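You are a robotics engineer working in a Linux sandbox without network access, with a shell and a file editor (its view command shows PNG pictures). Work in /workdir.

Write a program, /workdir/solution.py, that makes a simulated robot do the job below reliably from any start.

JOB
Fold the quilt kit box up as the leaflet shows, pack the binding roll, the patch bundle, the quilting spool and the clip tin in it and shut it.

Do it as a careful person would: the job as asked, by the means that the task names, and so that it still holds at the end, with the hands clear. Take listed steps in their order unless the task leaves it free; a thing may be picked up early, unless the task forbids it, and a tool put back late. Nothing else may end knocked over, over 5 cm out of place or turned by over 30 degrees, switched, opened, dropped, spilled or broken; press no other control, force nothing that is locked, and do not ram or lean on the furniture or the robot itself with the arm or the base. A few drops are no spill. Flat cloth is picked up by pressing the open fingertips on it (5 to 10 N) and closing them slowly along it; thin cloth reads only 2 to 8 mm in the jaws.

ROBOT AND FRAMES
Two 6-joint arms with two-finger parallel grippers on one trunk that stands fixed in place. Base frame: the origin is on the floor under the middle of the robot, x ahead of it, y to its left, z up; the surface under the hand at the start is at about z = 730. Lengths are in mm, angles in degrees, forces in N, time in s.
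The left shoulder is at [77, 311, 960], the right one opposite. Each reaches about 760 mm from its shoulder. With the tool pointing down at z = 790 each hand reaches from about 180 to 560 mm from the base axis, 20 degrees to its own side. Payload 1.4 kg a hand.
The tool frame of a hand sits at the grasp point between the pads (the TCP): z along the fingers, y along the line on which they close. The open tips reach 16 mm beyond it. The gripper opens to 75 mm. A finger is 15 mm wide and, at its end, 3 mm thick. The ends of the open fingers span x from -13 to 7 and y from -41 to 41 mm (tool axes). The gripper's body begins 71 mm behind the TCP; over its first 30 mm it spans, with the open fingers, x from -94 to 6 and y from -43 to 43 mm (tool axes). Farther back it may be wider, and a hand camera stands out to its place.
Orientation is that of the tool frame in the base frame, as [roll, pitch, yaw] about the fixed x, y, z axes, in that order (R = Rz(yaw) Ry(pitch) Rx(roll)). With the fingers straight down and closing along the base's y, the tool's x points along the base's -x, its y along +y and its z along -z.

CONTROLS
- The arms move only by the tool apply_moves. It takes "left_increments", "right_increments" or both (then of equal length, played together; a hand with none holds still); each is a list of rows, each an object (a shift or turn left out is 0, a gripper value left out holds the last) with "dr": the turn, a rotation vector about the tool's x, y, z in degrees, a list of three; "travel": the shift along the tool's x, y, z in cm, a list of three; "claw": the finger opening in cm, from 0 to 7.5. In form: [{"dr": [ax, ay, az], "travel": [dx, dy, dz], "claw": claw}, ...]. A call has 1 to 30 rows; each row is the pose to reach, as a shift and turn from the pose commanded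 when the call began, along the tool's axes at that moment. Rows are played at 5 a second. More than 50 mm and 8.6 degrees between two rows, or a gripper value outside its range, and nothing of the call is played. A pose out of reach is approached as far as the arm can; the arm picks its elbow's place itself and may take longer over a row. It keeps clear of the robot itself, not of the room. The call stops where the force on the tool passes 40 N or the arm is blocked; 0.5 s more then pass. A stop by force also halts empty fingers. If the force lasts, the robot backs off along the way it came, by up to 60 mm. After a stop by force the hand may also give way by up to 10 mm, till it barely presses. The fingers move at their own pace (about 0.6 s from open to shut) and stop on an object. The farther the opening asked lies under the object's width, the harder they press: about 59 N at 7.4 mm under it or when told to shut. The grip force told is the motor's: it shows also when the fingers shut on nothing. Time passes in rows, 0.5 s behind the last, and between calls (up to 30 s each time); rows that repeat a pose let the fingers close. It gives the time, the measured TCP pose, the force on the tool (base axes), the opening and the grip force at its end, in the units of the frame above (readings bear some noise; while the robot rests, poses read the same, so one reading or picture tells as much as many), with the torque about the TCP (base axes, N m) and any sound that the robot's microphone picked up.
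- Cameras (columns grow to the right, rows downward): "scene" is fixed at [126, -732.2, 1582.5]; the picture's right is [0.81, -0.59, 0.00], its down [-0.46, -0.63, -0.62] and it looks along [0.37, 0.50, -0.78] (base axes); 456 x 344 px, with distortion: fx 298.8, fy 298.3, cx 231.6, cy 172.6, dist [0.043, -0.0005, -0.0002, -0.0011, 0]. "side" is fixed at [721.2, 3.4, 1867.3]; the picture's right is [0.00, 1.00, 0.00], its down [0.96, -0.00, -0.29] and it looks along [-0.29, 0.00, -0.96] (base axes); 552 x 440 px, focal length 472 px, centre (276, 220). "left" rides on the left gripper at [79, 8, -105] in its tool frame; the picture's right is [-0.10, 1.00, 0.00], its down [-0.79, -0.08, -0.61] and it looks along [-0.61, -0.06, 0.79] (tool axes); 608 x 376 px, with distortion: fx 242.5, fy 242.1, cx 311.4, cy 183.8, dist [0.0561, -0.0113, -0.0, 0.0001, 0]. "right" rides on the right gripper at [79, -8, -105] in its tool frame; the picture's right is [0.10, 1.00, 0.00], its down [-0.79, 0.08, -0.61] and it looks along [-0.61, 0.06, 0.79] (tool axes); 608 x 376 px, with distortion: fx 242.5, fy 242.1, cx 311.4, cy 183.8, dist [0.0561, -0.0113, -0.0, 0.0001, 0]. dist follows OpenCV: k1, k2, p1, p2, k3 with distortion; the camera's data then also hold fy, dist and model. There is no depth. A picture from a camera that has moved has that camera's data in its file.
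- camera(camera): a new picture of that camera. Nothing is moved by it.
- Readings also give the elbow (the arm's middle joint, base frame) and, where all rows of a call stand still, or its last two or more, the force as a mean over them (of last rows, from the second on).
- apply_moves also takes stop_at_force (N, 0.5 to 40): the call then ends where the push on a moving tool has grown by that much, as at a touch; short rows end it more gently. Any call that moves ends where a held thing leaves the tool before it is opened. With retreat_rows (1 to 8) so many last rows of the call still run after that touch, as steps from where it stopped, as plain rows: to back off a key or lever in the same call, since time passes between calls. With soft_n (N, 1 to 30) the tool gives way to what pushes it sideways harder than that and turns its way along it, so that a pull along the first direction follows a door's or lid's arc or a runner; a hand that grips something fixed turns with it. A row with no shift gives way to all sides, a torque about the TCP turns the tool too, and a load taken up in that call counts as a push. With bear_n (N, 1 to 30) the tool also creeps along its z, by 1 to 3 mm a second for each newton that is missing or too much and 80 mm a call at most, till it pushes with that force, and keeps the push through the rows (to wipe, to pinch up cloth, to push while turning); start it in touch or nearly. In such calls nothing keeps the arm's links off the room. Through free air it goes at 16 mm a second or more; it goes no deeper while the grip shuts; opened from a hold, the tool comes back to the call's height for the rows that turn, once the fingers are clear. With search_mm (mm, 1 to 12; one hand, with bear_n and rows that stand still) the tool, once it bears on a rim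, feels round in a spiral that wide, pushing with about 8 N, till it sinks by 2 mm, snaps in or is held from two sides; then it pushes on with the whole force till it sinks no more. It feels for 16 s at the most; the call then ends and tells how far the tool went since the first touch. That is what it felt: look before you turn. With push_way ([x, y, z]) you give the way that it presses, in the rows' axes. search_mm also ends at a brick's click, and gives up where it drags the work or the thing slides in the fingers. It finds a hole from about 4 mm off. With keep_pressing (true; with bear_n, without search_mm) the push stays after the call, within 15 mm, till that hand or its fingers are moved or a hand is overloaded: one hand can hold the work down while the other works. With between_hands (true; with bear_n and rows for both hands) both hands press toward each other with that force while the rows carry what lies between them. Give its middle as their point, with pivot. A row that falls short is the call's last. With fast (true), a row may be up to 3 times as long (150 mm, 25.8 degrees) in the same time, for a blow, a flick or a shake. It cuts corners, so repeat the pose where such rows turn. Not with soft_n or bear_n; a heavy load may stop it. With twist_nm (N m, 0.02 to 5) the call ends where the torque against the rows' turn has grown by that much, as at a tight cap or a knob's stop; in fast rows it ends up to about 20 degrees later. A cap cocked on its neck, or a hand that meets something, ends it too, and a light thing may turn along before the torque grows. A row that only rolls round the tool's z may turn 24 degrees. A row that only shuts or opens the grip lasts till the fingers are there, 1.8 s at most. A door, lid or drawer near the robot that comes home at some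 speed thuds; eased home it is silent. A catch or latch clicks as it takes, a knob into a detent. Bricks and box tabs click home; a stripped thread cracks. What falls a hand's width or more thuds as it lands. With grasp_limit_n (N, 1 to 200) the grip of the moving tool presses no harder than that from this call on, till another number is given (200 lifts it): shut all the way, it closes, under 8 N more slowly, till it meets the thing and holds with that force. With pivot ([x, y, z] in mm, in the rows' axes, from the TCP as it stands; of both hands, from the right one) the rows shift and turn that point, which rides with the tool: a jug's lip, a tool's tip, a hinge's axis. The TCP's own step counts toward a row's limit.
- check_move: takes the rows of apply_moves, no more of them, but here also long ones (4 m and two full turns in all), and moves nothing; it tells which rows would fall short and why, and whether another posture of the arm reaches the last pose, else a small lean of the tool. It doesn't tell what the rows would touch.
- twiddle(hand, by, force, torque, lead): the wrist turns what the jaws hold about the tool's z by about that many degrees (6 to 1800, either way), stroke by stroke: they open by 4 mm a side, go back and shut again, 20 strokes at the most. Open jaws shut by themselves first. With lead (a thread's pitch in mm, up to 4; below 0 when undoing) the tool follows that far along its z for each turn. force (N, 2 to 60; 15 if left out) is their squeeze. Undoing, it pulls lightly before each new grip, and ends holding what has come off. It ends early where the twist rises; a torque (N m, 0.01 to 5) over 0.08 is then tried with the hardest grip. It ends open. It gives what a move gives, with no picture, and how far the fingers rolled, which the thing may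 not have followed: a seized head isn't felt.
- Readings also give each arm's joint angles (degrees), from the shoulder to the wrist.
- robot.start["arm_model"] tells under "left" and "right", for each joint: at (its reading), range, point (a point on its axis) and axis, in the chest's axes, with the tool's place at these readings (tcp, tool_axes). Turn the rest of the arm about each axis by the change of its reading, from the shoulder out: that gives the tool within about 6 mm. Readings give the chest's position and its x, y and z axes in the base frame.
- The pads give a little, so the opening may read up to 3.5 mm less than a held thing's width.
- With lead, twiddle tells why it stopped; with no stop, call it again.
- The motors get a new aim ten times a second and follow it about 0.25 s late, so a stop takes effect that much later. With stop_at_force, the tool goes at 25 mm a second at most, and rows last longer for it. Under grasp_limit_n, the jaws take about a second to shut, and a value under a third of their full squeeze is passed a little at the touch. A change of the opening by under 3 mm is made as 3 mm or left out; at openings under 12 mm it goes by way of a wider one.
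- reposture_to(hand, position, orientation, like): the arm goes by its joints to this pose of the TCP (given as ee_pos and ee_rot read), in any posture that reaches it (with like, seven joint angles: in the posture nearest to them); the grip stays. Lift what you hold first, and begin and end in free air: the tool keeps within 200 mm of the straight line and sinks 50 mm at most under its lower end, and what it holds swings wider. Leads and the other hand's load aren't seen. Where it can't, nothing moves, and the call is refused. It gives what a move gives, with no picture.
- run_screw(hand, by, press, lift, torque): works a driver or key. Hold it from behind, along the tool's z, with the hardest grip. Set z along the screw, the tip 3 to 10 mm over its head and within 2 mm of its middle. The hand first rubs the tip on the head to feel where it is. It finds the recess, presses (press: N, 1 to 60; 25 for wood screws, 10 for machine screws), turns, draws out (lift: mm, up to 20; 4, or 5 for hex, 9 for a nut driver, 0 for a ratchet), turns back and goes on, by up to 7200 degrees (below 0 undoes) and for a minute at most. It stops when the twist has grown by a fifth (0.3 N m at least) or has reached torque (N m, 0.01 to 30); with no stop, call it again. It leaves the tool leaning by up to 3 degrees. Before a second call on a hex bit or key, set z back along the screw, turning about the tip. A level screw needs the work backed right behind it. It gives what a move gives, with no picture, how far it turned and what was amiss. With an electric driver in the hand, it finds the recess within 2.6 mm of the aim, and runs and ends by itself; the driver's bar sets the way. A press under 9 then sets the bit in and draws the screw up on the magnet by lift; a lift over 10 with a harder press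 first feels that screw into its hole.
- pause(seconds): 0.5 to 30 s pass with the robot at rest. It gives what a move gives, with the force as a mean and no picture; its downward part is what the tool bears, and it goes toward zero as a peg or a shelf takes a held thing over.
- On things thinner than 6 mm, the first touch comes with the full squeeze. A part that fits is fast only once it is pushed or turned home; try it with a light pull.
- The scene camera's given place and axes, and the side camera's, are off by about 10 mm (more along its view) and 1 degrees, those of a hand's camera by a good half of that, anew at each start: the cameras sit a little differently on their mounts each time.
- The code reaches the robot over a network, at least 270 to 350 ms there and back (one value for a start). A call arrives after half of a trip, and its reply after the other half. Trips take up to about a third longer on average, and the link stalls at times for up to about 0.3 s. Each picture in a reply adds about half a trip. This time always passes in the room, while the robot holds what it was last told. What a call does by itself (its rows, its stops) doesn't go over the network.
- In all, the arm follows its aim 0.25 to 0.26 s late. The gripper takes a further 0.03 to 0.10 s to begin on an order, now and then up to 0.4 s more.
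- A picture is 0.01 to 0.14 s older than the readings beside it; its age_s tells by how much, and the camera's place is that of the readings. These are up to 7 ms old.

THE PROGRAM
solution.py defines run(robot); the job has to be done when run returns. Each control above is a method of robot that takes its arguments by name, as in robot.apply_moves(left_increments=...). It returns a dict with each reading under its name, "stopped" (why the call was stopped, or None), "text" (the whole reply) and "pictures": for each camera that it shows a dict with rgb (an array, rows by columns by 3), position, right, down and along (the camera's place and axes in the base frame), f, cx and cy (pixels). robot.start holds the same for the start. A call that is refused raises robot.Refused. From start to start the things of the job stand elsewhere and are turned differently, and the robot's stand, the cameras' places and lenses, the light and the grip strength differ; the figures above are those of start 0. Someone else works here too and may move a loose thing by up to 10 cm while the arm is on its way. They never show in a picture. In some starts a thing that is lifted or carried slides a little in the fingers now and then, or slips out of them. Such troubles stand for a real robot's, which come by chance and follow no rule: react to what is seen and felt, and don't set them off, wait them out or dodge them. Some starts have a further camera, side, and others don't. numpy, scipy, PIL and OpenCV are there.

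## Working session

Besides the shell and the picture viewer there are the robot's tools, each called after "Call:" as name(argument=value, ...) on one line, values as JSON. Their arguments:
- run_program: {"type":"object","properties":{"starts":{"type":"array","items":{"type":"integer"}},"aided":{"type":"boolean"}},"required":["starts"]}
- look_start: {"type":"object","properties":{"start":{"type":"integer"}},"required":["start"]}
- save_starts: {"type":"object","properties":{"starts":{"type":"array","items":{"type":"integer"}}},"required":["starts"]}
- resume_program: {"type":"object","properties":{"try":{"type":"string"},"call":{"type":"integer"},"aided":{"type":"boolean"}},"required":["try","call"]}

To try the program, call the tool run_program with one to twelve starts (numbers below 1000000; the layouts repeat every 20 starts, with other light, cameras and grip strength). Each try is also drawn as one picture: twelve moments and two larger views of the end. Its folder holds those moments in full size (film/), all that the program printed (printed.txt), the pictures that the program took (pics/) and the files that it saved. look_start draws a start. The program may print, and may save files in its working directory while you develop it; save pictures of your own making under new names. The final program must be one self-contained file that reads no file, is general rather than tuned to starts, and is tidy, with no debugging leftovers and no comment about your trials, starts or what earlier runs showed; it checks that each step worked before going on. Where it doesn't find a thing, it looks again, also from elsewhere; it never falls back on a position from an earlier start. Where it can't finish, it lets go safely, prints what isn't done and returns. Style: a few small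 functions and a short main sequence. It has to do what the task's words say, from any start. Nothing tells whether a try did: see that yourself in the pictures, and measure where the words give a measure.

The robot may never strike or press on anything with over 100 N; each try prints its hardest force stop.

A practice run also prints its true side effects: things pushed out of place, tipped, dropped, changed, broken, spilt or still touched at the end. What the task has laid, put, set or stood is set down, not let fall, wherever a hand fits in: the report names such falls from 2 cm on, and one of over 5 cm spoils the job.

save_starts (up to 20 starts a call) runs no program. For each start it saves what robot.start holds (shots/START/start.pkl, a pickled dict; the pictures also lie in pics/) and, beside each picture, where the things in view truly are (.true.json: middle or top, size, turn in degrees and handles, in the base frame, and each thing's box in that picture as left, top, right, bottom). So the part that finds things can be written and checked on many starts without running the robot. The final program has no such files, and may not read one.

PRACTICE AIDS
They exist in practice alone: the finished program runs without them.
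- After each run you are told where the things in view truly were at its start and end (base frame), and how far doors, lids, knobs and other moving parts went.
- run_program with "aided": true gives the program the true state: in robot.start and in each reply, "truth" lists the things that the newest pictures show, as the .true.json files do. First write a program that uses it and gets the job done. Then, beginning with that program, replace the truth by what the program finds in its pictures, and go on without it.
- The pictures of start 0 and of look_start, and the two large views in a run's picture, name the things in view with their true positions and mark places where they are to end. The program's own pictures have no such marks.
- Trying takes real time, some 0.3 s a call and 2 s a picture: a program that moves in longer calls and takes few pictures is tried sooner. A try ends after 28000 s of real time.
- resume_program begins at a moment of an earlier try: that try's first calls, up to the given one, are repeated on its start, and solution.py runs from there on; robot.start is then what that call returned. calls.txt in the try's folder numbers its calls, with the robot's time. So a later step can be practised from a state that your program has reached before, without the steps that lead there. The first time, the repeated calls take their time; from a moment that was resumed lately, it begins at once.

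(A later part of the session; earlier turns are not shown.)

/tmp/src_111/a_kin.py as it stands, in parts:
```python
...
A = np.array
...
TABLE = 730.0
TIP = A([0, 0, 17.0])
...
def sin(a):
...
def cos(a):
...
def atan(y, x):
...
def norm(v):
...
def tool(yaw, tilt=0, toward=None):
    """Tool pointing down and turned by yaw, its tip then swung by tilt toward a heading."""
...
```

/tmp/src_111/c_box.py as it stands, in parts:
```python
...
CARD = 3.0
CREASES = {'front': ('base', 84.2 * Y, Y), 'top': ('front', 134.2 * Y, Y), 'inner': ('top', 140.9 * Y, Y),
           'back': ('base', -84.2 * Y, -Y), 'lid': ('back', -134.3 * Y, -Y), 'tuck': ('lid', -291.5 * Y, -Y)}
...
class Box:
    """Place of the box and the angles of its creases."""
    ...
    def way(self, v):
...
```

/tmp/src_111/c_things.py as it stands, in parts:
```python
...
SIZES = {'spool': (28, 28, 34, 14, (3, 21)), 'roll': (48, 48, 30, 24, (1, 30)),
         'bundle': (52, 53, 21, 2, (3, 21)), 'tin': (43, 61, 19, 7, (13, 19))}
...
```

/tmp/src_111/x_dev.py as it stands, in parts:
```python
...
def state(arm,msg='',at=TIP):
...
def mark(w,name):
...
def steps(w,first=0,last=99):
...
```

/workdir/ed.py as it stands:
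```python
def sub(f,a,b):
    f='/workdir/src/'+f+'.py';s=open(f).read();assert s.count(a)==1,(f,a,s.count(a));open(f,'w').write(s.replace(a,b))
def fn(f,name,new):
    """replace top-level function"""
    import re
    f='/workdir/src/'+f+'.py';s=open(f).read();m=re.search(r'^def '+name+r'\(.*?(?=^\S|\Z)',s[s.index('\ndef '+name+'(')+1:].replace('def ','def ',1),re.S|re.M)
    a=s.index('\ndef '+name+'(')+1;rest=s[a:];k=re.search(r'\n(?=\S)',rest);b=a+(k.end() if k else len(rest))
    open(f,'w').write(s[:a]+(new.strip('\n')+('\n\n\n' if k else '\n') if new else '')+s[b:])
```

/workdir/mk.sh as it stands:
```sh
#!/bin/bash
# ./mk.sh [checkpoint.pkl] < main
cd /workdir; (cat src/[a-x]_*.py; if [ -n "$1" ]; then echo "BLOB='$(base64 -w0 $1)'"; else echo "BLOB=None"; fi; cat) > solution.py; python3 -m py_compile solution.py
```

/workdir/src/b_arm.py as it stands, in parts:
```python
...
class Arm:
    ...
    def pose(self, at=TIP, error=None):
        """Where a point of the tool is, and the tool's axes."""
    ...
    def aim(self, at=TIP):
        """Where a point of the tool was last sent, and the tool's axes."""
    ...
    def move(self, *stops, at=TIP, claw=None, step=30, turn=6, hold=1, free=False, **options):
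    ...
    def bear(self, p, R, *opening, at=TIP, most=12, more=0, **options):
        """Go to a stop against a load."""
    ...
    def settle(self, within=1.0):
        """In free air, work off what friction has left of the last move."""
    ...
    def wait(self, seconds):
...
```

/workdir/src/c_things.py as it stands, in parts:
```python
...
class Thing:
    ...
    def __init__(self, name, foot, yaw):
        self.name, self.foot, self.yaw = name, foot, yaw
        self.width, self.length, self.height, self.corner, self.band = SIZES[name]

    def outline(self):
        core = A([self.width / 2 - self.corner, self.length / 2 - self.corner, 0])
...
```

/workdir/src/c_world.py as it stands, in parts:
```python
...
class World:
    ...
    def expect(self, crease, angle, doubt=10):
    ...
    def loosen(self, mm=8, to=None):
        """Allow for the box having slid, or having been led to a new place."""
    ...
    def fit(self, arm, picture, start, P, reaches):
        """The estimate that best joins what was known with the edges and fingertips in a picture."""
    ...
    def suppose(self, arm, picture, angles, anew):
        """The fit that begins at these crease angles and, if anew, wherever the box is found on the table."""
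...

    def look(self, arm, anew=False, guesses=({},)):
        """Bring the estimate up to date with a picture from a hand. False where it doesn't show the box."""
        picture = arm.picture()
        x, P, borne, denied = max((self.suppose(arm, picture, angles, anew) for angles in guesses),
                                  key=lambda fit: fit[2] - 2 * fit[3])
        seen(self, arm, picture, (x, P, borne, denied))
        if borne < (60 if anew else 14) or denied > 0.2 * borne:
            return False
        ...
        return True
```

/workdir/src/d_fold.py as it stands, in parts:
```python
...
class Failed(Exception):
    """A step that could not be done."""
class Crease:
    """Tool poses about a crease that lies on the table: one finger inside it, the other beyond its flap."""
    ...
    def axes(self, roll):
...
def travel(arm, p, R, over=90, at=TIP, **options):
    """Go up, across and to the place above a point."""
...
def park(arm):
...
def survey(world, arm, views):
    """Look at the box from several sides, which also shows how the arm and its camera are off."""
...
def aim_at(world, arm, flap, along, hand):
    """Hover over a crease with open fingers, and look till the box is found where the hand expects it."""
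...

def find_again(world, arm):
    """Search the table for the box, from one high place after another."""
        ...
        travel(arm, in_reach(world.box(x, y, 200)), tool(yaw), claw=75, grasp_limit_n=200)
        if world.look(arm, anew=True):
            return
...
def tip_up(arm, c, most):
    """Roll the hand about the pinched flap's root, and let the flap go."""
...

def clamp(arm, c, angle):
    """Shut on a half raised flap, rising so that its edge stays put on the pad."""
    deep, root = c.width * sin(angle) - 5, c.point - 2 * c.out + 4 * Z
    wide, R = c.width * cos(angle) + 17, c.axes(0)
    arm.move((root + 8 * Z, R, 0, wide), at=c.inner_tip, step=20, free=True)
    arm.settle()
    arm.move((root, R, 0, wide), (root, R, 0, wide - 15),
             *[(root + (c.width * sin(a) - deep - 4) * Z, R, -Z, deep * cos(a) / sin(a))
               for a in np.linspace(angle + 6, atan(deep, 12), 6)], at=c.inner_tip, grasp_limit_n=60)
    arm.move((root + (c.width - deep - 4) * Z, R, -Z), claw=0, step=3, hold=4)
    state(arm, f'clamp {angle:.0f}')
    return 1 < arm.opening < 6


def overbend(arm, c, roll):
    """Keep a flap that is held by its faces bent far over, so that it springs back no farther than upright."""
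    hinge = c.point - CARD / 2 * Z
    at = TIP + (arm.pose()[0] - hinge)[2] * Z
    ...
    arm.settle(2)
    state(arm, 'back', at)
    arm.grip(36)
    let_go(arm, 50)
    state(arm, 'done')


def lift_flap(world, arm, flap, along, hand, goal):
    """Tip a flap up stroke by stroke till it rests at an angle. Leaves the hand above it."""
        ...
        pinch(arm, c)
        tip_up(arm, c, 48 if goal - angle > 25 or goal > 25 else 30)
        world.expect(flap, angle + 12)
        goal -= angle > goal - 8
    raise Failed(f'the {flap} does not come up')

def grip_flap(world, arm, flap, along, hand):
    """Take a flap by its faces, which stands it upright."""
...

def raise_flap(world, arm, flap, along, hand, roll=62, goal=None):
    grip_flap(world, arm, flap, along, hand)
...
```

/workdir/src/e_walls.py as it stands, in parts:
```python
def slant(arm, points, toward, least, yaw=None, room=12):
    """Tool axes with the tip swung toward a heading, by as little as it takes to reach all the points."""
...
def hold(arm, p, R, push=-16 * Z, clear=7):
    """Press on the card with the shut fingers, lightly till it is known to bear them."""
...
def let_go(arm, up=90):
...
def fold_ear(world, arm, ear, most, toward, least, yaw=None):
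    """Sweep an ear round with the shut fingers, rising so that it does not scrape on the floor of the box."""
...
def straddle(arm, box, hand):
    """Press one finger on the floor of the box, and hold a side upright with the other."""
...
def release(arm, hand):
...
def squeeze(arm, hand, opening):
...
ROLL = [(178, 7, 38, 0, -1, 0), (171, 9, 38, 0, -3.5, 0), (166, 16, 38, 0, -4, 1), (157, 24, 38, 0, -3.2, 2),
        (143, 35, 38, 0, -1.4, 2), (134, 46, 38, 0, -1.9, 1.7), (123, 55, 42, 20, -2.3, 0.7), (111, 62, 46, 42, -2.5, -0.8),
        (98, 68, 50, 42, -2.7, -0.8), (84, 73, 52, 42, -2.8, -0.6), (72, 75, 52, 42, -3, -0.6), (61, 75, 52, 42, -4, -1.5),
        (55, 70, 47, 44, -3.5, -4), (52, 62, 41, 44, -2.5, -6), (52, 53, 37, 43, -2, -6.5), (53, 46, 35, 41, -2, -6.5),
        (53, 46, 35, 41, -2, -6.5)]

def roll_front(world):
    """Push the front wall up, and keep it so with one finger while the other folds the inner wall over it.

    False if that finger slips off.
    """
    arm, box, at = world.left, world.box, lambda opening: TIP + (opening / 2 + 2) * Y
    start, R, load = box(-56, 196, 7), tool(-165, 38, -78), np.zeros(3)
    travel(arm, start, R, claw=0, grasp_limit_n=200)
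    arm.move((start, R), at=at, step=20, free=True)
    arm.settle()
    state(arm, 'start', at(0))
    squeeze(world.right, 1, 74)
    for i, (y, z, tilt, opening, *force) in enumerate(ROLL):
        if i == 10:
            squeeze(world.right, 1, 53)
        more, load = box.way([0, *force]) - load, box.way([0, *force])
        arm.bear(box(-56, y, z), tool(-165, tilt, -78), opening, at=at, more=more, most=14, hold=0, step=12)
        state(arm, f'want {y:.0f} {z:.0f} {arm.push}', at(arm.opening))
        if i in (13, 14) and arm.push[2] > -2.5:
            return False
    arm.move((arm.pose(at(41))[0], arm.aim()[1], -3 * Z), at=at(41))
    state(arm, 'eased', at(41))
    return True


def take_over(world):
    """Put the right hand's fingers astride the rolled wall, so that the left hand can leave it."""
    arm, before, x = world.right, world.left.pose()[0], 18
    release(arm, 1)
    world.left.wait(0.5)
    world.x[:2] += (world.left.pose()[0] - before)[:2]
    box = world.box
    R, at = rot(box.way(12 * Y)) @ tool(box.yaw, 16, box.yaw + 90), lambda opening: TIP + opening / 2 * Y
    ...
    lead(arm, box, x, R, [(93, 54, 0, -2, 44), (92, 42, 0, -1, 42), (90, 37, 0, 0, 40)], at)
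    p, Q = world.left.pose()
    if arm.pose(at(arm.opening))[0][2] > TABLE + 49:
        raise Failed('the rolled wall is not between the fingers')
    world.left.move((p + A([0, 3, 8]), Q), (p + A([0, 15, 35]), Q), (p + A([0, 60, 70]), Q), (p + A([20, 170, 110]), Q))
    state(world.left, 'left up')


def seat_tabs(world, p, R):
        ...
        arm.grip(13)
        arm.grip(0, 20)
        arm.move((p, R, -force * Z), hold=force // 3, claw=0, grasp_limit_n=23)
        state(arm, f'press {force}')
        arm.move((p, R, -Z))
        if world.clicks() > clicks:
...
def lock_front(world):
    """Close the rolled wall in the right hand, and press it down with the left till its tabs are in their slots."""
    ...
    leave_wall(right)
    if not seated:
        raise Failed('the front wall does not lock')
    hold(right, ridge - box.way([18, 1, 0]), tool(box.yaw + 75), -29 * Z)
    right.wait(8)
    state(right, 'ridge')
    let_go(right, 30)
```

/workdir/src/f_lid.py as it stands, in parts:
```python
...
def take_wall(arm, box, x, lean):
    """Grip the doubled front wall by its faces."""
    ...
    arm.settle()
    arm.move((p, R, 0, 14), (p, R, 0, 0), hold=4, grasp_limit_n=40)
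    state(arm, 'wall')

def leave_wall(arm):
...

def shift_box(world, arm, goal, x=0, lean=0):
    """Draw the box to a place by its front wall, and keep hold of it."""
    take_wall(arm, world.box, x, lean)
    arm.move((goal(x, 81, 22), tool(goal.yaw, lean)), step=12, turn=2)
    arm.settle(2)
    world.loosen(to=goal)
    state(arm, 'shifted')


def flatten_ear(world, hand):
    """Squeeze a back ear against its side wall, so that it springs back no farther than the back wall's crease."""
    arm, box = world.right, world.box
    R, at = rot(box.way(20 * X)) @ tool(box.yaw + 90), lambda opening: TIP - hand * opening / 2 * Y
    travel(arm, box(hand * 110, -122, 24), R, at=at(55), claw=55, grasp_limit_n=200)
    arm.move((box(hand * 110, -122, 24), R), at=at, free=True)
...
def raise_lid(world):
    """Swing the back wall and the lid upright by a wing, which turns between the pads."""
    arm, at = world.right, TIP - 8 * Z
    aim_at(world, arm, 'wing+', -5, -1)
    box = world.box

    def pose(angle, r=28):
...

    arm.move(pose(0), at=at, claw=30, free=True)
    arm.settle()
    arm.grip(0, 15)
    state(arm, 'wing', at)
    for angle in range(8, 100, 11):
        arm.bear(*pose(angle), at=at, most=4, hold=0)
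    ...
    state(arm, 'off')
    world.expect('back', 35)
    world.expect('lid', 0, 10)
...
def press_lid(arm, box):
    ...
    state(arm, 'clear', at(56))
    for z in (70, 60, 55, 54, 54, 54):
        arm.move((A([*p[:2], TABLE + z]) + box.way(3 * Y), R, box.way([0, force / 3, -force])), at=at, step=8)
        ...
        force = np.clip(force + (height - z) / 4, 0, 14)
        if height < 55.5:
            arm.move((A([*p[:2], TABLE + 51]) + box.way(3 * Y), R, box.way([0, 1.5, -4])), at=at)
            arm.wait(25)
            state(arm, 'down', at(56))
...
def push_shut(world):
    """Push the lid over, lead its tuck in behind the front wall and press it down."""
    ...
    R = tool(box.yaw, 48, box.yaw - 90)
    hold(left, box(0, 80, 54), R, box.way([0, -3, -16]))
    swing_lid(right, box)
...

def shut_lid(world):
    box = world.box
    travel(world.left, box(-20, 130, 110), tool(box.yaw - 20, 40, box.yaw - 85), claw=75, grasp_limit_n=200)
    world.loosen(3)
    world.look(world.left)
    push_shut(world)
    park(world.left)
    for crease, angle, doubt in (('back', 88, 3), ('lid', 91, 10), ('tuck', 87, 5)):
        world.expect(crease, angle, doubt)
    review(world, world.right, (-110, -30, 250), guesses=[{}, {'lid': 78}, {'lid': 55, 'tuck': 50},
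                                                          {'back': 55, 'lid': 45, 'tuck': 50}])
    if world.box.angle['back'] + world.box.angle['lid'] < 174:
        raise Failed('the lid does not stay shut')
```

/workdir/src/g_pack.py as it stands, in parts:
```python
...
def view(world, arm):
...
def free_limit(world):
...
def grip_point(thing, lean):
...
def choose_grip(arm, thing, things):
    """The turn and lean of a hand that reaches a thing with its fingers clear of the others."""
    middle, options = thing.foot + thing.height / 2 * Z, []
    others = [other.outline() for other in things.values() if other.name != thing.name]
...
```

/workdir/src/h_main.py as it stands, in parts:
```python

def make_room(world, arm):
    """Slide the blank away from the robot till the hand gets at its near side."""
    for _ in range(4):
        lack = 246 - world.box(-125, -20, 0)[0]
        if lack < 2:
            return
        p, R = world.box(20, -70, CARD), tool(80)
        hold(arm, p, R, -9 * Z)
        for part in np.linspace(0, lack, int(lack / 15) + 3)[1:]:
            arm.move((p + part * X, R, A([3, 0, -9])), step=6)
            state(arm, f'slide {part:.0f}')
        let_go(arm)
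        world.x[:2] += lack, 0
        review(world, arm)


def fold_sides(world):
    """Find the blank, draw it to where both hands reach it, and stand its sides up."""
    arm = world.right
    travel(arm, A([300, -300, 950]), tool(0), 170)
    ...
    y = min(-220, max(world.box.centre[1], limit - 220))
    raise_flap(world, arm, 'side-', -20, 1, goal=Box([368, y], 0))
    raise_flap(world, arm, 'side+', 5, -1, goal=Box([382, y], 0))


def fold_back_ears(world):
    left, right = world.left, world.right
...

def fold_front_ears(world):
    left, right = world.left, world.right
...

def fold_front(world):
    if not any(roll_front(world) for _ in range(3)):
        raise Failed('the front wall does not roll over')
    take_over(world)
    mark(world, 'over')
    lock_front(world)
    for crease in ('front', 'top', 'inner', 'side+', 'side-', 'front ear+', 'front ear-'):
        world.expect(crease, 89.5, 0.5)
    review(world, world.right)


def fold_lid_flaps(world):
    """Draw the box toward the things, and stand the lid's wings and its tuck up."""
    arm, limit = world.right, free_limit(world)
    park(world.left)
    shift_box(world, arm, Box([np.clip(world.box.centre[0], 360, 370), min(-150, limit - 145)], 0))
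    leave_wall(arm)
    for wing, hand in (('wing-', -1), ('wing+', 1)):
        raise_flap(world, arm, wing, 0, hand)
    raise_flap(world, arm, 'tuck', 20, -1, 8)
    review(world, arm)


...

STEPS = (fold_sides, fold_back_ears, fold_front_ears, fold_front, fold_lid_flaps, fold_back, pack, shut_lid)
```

```bash
cd /workdir && cp -r src /tmp/src_116
cat > t.py <<'E'
from ed import *
sub('c_world','''        x, P, borne, denied = max((self.suppose(arm, picture, angles, anew) for angles in guesses),
                                  key=lambda fit: fit[2] - 2 * fit[3])
''','''        fits = [self.suppose(arm, picture, angles, anew) for angles in ({}, *guesses)]
        scores = A([borne - 2 * denied for _, _, borne, denied in fits])
        scores[0] += 6
        if guesses: print('scores', scores)
        x, P, borne, denied = fits[scores.argmax()]
''')
sub('c_world','''    def look(self, arm, anew=False, guesses=({},)):
        """Bring the estimate up to date with a picture from a hand. False where it doesn't show the box."""''',
'''    def look(self, arm, anew=False, guesses=()):
        """Bring the estimate up to date with a picture from a hand. False where it doesn't show the box.

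        A guess, which gives other angles for some creases, is taken where it fits clearly better.
        """''')
sub('c_world','60 if anew else 14','60 if anew else 10')
fn('d_fold','review','''
def review(world, arm, place=(-60, -120, 190), R=tool(0), guesses=()):
    """Look at the box from above."""
    travel(arm, world.box(*place), R, claw=75, grasp_limit_n=200)
    world.loosen()
    if not world.look(arm, guesses=guesses):
        find_again(world, arm, guesses)


def fold(world, creases, how, *details):
    """Fold creases in the given way, and again those that a look then finds well short of their angle."""
    place = (0, CREASES[creases[0]][1][1] - 70, 260 if 'back' in creases else 170)
    for _ in range(4):
        how(world, creases, *details)
        wanted = {name: world.box.angle[name] for name in creases}
        for name, angle in wanted.items():
            world.expect(name, angle, 6)
        review(world, world.right, place, tool(60),
               [{name: angle * part} for name, angle in wanted.items() for part in (-0.1, 0.45)])
        creases = [name for name, angle in wanted.items() if world.box.angle[name] < angle - 15]
        print('short of', creases, [round(world.box.angle[name]) for name in wanted])
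        if not creases:
            return
    raise Failed('it does not stay folded at ' + ', '.join(creases))
''')
sub('d_fold','def find_again(world, arm):','def find_again(world, arm, guesses=()):')
sub('d_fold','world.look(arm, anew=True)','world.look(arm, True, guesses)')
sub('d_fold',"tip_up(arm, c, 48 if goal - angle > 25 or goal > 25 else 30)","tip_up(arm, c, 48 if angle < 33 else 42)")
sub('d_fold',"goal -= angle > goal - 8","goal -= 3 * (angle > goal - 8)")
sub('d_fold',"""    state(arm, f'clamp {angle:.0f}')
    return 1 < arm.opening < 6""","""    state(arm, f'clamp {angle:.0f}')
    return 1 < arm.opening < 7""")
fn('d_fold','grip_flap','')
fn('d_fold','raise_flap','''
def raise_flap(world, flaps, along, hand, goal=None):
    """Lift a flap off the table, take it by its faces, draw the box to a goal by it and bend it over."""
    arm, (flap,) = world.right, flaps
    lifted, roll = (31, 8) if flap == 'tuck' else (41, 62)
    c = lift_flap(world, arm, flap, along, hand, lifted)
    if clamp(arm, c, np.clip(world.box.angle[flap], 37, 65)):
        world.loosen(to=goal)
        overbend(arm, Crease(world.box, flap, along, hand), roll)
    arm.grip(36)
    let_go(arm, 50)
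    state(arm, 'done')
    world.expect(flap, 0.65 * (roll + 75))
    for ear in (name for name, (parent, _, _) in CREASES.items() if parent == flap):
        world.expect(ear, -16, 8)
''')
sub('d_fold',"""    state(arm, 'back', at)
    arm.grip(36)
    let_go(arm, 50)
    state(arm, 'done')
""","""    state(arm, 'back', at)
""")
# clamp: constant depth
fn('d_fold','clamp','''
def clamp(arm, c, angle):
    """Shut on a half raised flap, rising so that its edge stays put on the pad."""
    deep, root, R = c.width * sin(min(angle, 42)) - 5, c.point - 2 * c.out, c.axes(0)

    def stop(a, more=0):
        return root + (c.width * sin(a) - deep) * Z, R, -Z * (not more), deep * cos(a) / sin(a) + more

    wide = c.width * cos(angle) + 17
    arm.move((stop(angle)[0] + 7 * Z, R, 0, wide), at=c.inner_tip, step=20, free=True)
    arm.settle()
    arm.move((stop(angle)[0] - Z, R, 0, wide), stop(angle, 7), *map(stop, np.linspace(angle + 6, atan(deep, 12), 6)),
             at=c.inner_tip, grasp_limit_n=60)
    arm.move(stop(90)[:3], claw=0, step=3, hold=4)
    state(arm, f'clamp {angle:.0f}')
    return 1 < arm.opening < 7
''')

sub('e_walls','''(134, 46, 38, 0, -1.9, 1.7), (123, 55, 42, 20, -2.3, 0.7), (111, 62, 46, 42, -2.5, -0.8),
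        (98, 68, 50, 42, -2.7, -0.8), (84, 73, 52, 42, -2.8, -0.6), (72, 75, 52, 42, -3, -0.6), (61, 75, 52, 42, -4, -1.5),
        (55, 70, 47, 44, -3.5, -4),''','''(134, 45, 38, 0, -1.9, 1.5), (123, 52, 42, 20, -2.4, 0.5), (111, 57, 46, 44, -2.8, -1.2),
        (98, 63, 50, 44, -3, -1.2), (84, 68, 52, 44, -3, -1.1), (72, 72, 52, 44, -3, -1.1), (61, 73, 52, 44, -4, -1.7),
        (55, 69, 47, 44, -3.5, -4),''')
fn('e_walls','roll_front','''
def roll_front(world):
    """Push the front wall up, and keep it so with one finger while the other folds the inner wall over it.

    False if that finger slips off or does not get down.
    """
    arm, box, at = world.left, world.box, lambda opening: TIP + (opening / 2 + 2) * Y
    start, R, load = box(-56, 196, 7), tool(-165, 38, -78), np.zeros(3)
    travel(arm, start, R, claw=0, grasp_limit_n=200)
    arm.move((start, R), at=at, step=20, free=True)
    arm.settle()
    state(arm, 'start', at(0))
    squeeze(world.right, 1, 74)
    for i, (y, z, tilt, opening, *force) in enumerate(ROLL):
        if i == 10:
            squeeze(world.right, 1, 53)
        force = box.way([0, *force]) * (atan(z, y - 84) > box.angle['front'])
        short = arm.bear(box(-56, y, z), tool(-165, tilt, -78), opening, at=at, more=force - load, most=14, hold=0, step=12)
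        load = force
        state(arm, f'want {y:.0f} {z:.0f} {arm.push}', at(arm.opening))
        if i in (13, 14) and arm.push[2] > -2.5 or i > 11 and short[2] < -16:
            return False
    arm.move((arm.pose(at(41))[0], arm.aim()[1], -3 * Z), at=at(41))
    state(arm, 'eased', at(41))
    return True


def back_off(arm):
    p, R = arm.pose()
    arm.move(*[(p + way, R) for way in A([(0, 3, 8), (0, 15, 35), (0, 60, 70), (20, 170, 110)])])
    state(arm, 'left up')
''')
sub('e_walls','''    p, Q = world.left.pose()
    if arm.pose(at(arm.opening))[0][2] > TABLE + 49:
        raise Failed('the rolled wall is not between the fingers')
    world.left.move((p + A([0, 3, 8]), Q), (p + A([0, 15, 35]), Q), (p + A([0, 60, 70]), Q), (p + A([20, 170, 110]), Q))
    state(world.left, 'left up')
''','''    return arm.pose(at(arm.opening))[0][2] < TABLE + 49
''')
sub('e_walls','''        arm.grip(0, 20)
        arm.move((p, R, -force''','''        arm.grip(0, 20)
        if arm.opening < 6.5:
            break
        arm.move((p, R, -force''')
sub('e_walls','''    if not seated:
        raise Failed('the front wall does not lock')
    hold(right, ridge - box.way([18, 1, 0]), tool(box.yaw + 75), -29 * Z)
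    right.wait(8)
    state(right, 'ridge')
    let_go(right, 30)
''','''    if seated:
        hold(right, ridge - box.way([18, 1, 0]), tool(box.yaw + 75), -29 * Z)
        right.wait(8)
        state(right, 'ridge')
        let_go(right, 30)
    return seated
''')
sub('f_lid',"hold=4, grasp_limit_n=40)\n    state(arm, 'wall')","hold=4, grasp_limit_n=22)\n    arm.grip(0, 22)\n    state(arm, 'wall')\n    return 6.5 < arm.opening < 13")
fn('f_lid','shift_box','''
def shift_box(world, arm, goal, x=0, lean=0):
    """Draw the box to a place by its front wall, and keep hold of it."""
    for _ in range(3):
        if take_wall(arm, world.box, x, lean):
            arm.move((goal(x, 81, 22), tool(goal.yaw, lean)), step=12, turn=2)
            arm.settle(2)
            world.loosen(to=goal)
            state(arm, 'shifted')
            return
        leave_wall(arm)
        find_again(world, arm)
    raise Failed('the box could not be taken by its front wall')
''')
sub('f_lid','''    arm, at = world.right, TIP - 8 * Z
    aim_at(world, arm, 'wing+', -5, -1)
    box = world.box
''','''    arm, box, at = world.right, world.box, TIP - 8 * Z
''')
sub('f_lid','''    arm.move(pose(0), at=at, claw=30, free=True)
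''','''    start = max(box.angle['back'], 0)
    travel(arm, *pose(start, 78), claw=40, grasp_limit_n=200)
    arm.move(pose(start), at=at, claw=30, free=True)
''')
sub('f_lid',"for angle in range(8, 100, 11):","for angle in np.linspace(start + 8, 96, 9):")
sub('f_lid',"world.expect('back', 35)","world.expect('back', 32)")
sub('f_lid','''    for z in (70, 60, 55, 54, 54, 54):''','''    for z in (70, 60, 54, 52, 52, 52):''')
sub('f_lid','''        if height < 55.5:
            arm.move((A([*p[:2], TABLE + 51]) + box.way(3 * Y), R, box.way([0, 1.5, -4])), at=at)
''','''        if height < 53.5:
''')
sub('f_lid',"box.way([0, -3, -16]))","box.way([0, -3, -20]))")
fn('f_lid','shut_lid','''
def shut_lid(world):
    review(world, world.left, (-20, 130, 110), tool(world.box.yaw - 20, 40, world.box.yaw - 85))
    push_shut(world)
    park(world.left)
    for crease, angle, doubt in (('back', 88, 3), ('lid', 91, 10), ('tuck', 87, 5)):
        world.expect(crease, angle, doubt)
    review(world, world.right, (0, -100, 250), tool(60),
           [{'lid': 78}, {'lid': 55, 'tuck': 50}, {'back': 55, 'lid': 45, 'tuck': 50}, {'wing-': -15}, {'wing+': -15}])
    angle = world.box.angle
    if angle['back'] + angle['lid'] < 174 or min(angle['wing-'], angle['wing+']) < 70:
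        raise Failed('the lid is not shut flush')
''')

fn('h_main','make_room','''
def make_room(world, arm):
    """Slide the blank away from the robot till the hand gets at its near side."""
    for _ in range(4):
        lack = 248 - world.box(-125, -20, 0)[0]
        if lack < 4:
            return
        p, R = world.box(20, -70, CARD), tool(80)
        hold(arm, p, R, -8 * Z)
        for force in np.arange(2, 12):
            arm.move((p + lack * X, R, A([force, 0, -8])), step=4)
            state(arm, f'slide {force:.0f}')
            if arm.pose()[0][0] > p[0] + lack - 3:
                break
        arm.move(arm.pose())
        let_go(arm)
        world.x[:2] += lack, 0
        review(world, arm)
''')
sub('h_main','''    raise_flap(world, arm, 'side-', -20, 1, goal=Box([368, y], 0))
    raise_flap(world, arm, 'side+', 5, -1, goal=Box([382, y], 0))
''','''    fold(world, ['side-'], raise_flap, -20, 1, Box([368, y], 0))
    fold(world, ['side+'], raise_flap, 5, -1, Box([382, y], 0))
''')
fn('h_main','fold_back_ears','''
def sweep_back_ears(world, ears):
    left, p = world.left, world.box(0, 40, CARD)
    hold(left, p, slant(left, [p], -70, 35))
    for ear in ears:
        fold_ear(world, world.right, ear, 120, 90, 15, -70 if '+' in ear else -60)
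    let_go(left)
    left.move((world.box(0, 190, 120), left.aim()[1]))


def sweep_front_ears(world, ears):
    left, right = world.left, world.right
    for ear in ears:
        hand, toward, yaw = (1, -55, None) if '+' in ear else (-1, -90, 37)
        straddle(right, world.box, hand)
        fold_ear(world, left, ear, 150, toward, 20, yaw)
        release(right, hand)
    left.move((world.box(0, 260, 130), left.aim()[1]))


def fold_ears(world):
    """Give the inner wall a first bend, so that a finger gets under it later, and turn the four ears in."""
    left, right = world.left, world.right
    lift_flap(world, right, 'inner', -25, 1, 28)
    travel(right, world.box(-20, -200, 130), tool(0))
    survey(world, left, [((-90, 190, 170), tool(-30, 10, -60)), ((-30, 170, 120), tool(30, 30, -70)),
                         ((-20, 190, 120), tool(-80, 25, -50)), ((-60, 120, 120), tool(0, 35, -90))])
    fold(world, ['back ear+', 'back ear-'], sweep_back_ears)
    fold(world, ['front ear-', 'front ear+'], sweep_front_ears)
''')
fn('h_main','fold_front_ears','')
fn('h_main','fold_front','''
def fold_front(world):
    """Stand the front wall up, and roll the inner wall over it till its tabs click into the floor."""
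    for _ in range(4):
        straddle(world.right, world.box, 1)
        rolled = roll_front(world)
        held = rolled and take_over(world)
        back_off(world.left)
        mark(world, 'over')
        if held and lock_front(world):
            for crease in ('front', 'top', 'inner', 'side+', 'side-', 'front ear+', 'front ear-'):
                world.expect(crease, 89.5, 0.5)
            review(world, world.right)
            return
        if not rolled:
            release(world.right, 1)
        for crease, angle in (('front', 50), ('top', 5), ('inner', 38)):
            world.expect(crease, angle, 12)
        review(world, world.right, (0, 0, 190), tool(60), [{'front': 10}, {'top': 20, 'inner': 80}])
    raise Failed('the front wall does not lock')
''')
sub('h_main','''    for wing, hand in (('wing-', -1), ('wing+', 1)):
        raise_flap(world, arm, wing, 0, hand)
    raise_flap(world, arm, 'tuck', 20, -1, 8)
    review(world, arm)
''','''    for flap, along, hand in (('wing-', 0, -1), ('wing+', 0, 1), ('tuck', 20, -1)):
        fold(world, [flap], raise_flap, along, hand)
''')
fn('h_main','fold_back','''
def raise_back(world, _, goal):
    left = world.left
    shift_box(world, left, goal, -60, 15)
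    left.move((*left.pose(), -8 * Z))
    travel(world.right, world.box(-60, -120, 190), tool(0), claw=75, grasp_limit_n=200)
    world.look(world.right)
    flatten_ear(world, -1)
    flatten_ear(world, 1)
    raise_lid(world)
    leave_wall(left)
    travel(left, world.box(0, 200, 130), tool(-30))


def fold_back(world):
    """Draw the box within the left hand's reach, and raise its back wall and lid."""
    goal = Box([np.clip(world.box.centre[0], 355, 370), min(-115, free_limit(world) - 100)], 0)
    fold(world, ['back'], raise_back, goal)
    park(world.right)
''')
sub('h_main','fold_back_ears, fold_front_ears,','fold_ears,')

fn('g_pack','pick','''
def approach(world, name, things):
    """Bring the open hand close over a thing, following it if it is moved. Gives the hand's turn and lean."""
    arm = world.left

    def stays():
        before, seen = things[name], view(world, arm)[1]
        things.update({key: found for key, (found, miss) in seen.items() if miss < 3 or key == name})
        return name in seen and norm(things[name].foot - before.foot) < 15

    for _ in range(5):
        R = tool(*choose_grip(arm, things[name], things))
        travel(arm, things[name].middle - 70 * R[:, 2], R, 75, claw=75, grasp_limit_n=200)
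        if stays():
            thing = things[name]
            yaw, lean = choose_grip(arm, thing, things)
            R = tool(yaw, lean)
            arm.move(*[(thing.middle - back * R[:, 2], R) for back in (70, 38)], at=grip_point(thing, lean), free=True)
            arm.settle(1.5)
            if stays():
                return yaw, lean
    return None


def pick(world, name, things):
    """Take a thing. Gives the hand's lean if it is held."""
    arm, grip = world.left, approach(world, name, things)
    if not grip:
        return None
    thing, R = things[name], tool(*grip)
    at = grip_point(thing, grip[1])
    arm.move((thing.middle - 34 * R[:, 2], R), at=at, claw=min(thing.width + 22, 73))
    if arm.move((thing.middle, R), at=at, step=12):
        state(arm, f'down {grip}', at)
        arm.grip(0, 16)
    arm.move((thing.middle + 25 * Z, R), at=at, step=12)
    state(arm, 'gripped', at)
    return grip[1] if holds(arm, thing) else None
''')
sub('g_pack',"middle, options = thing.foot + thing.height / 2 * Z, []","middle, options = thing.middle, []")
sub('c_things',"self.band = SIZES[name]\n","self.band = SIZES[name]\n        self.middle = foot + self.height / 2 * Z\n")
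E
python3 t.py; ./mk.sh <<'E'
def main(w): steps(w)
E
```

```text
(no output)
```

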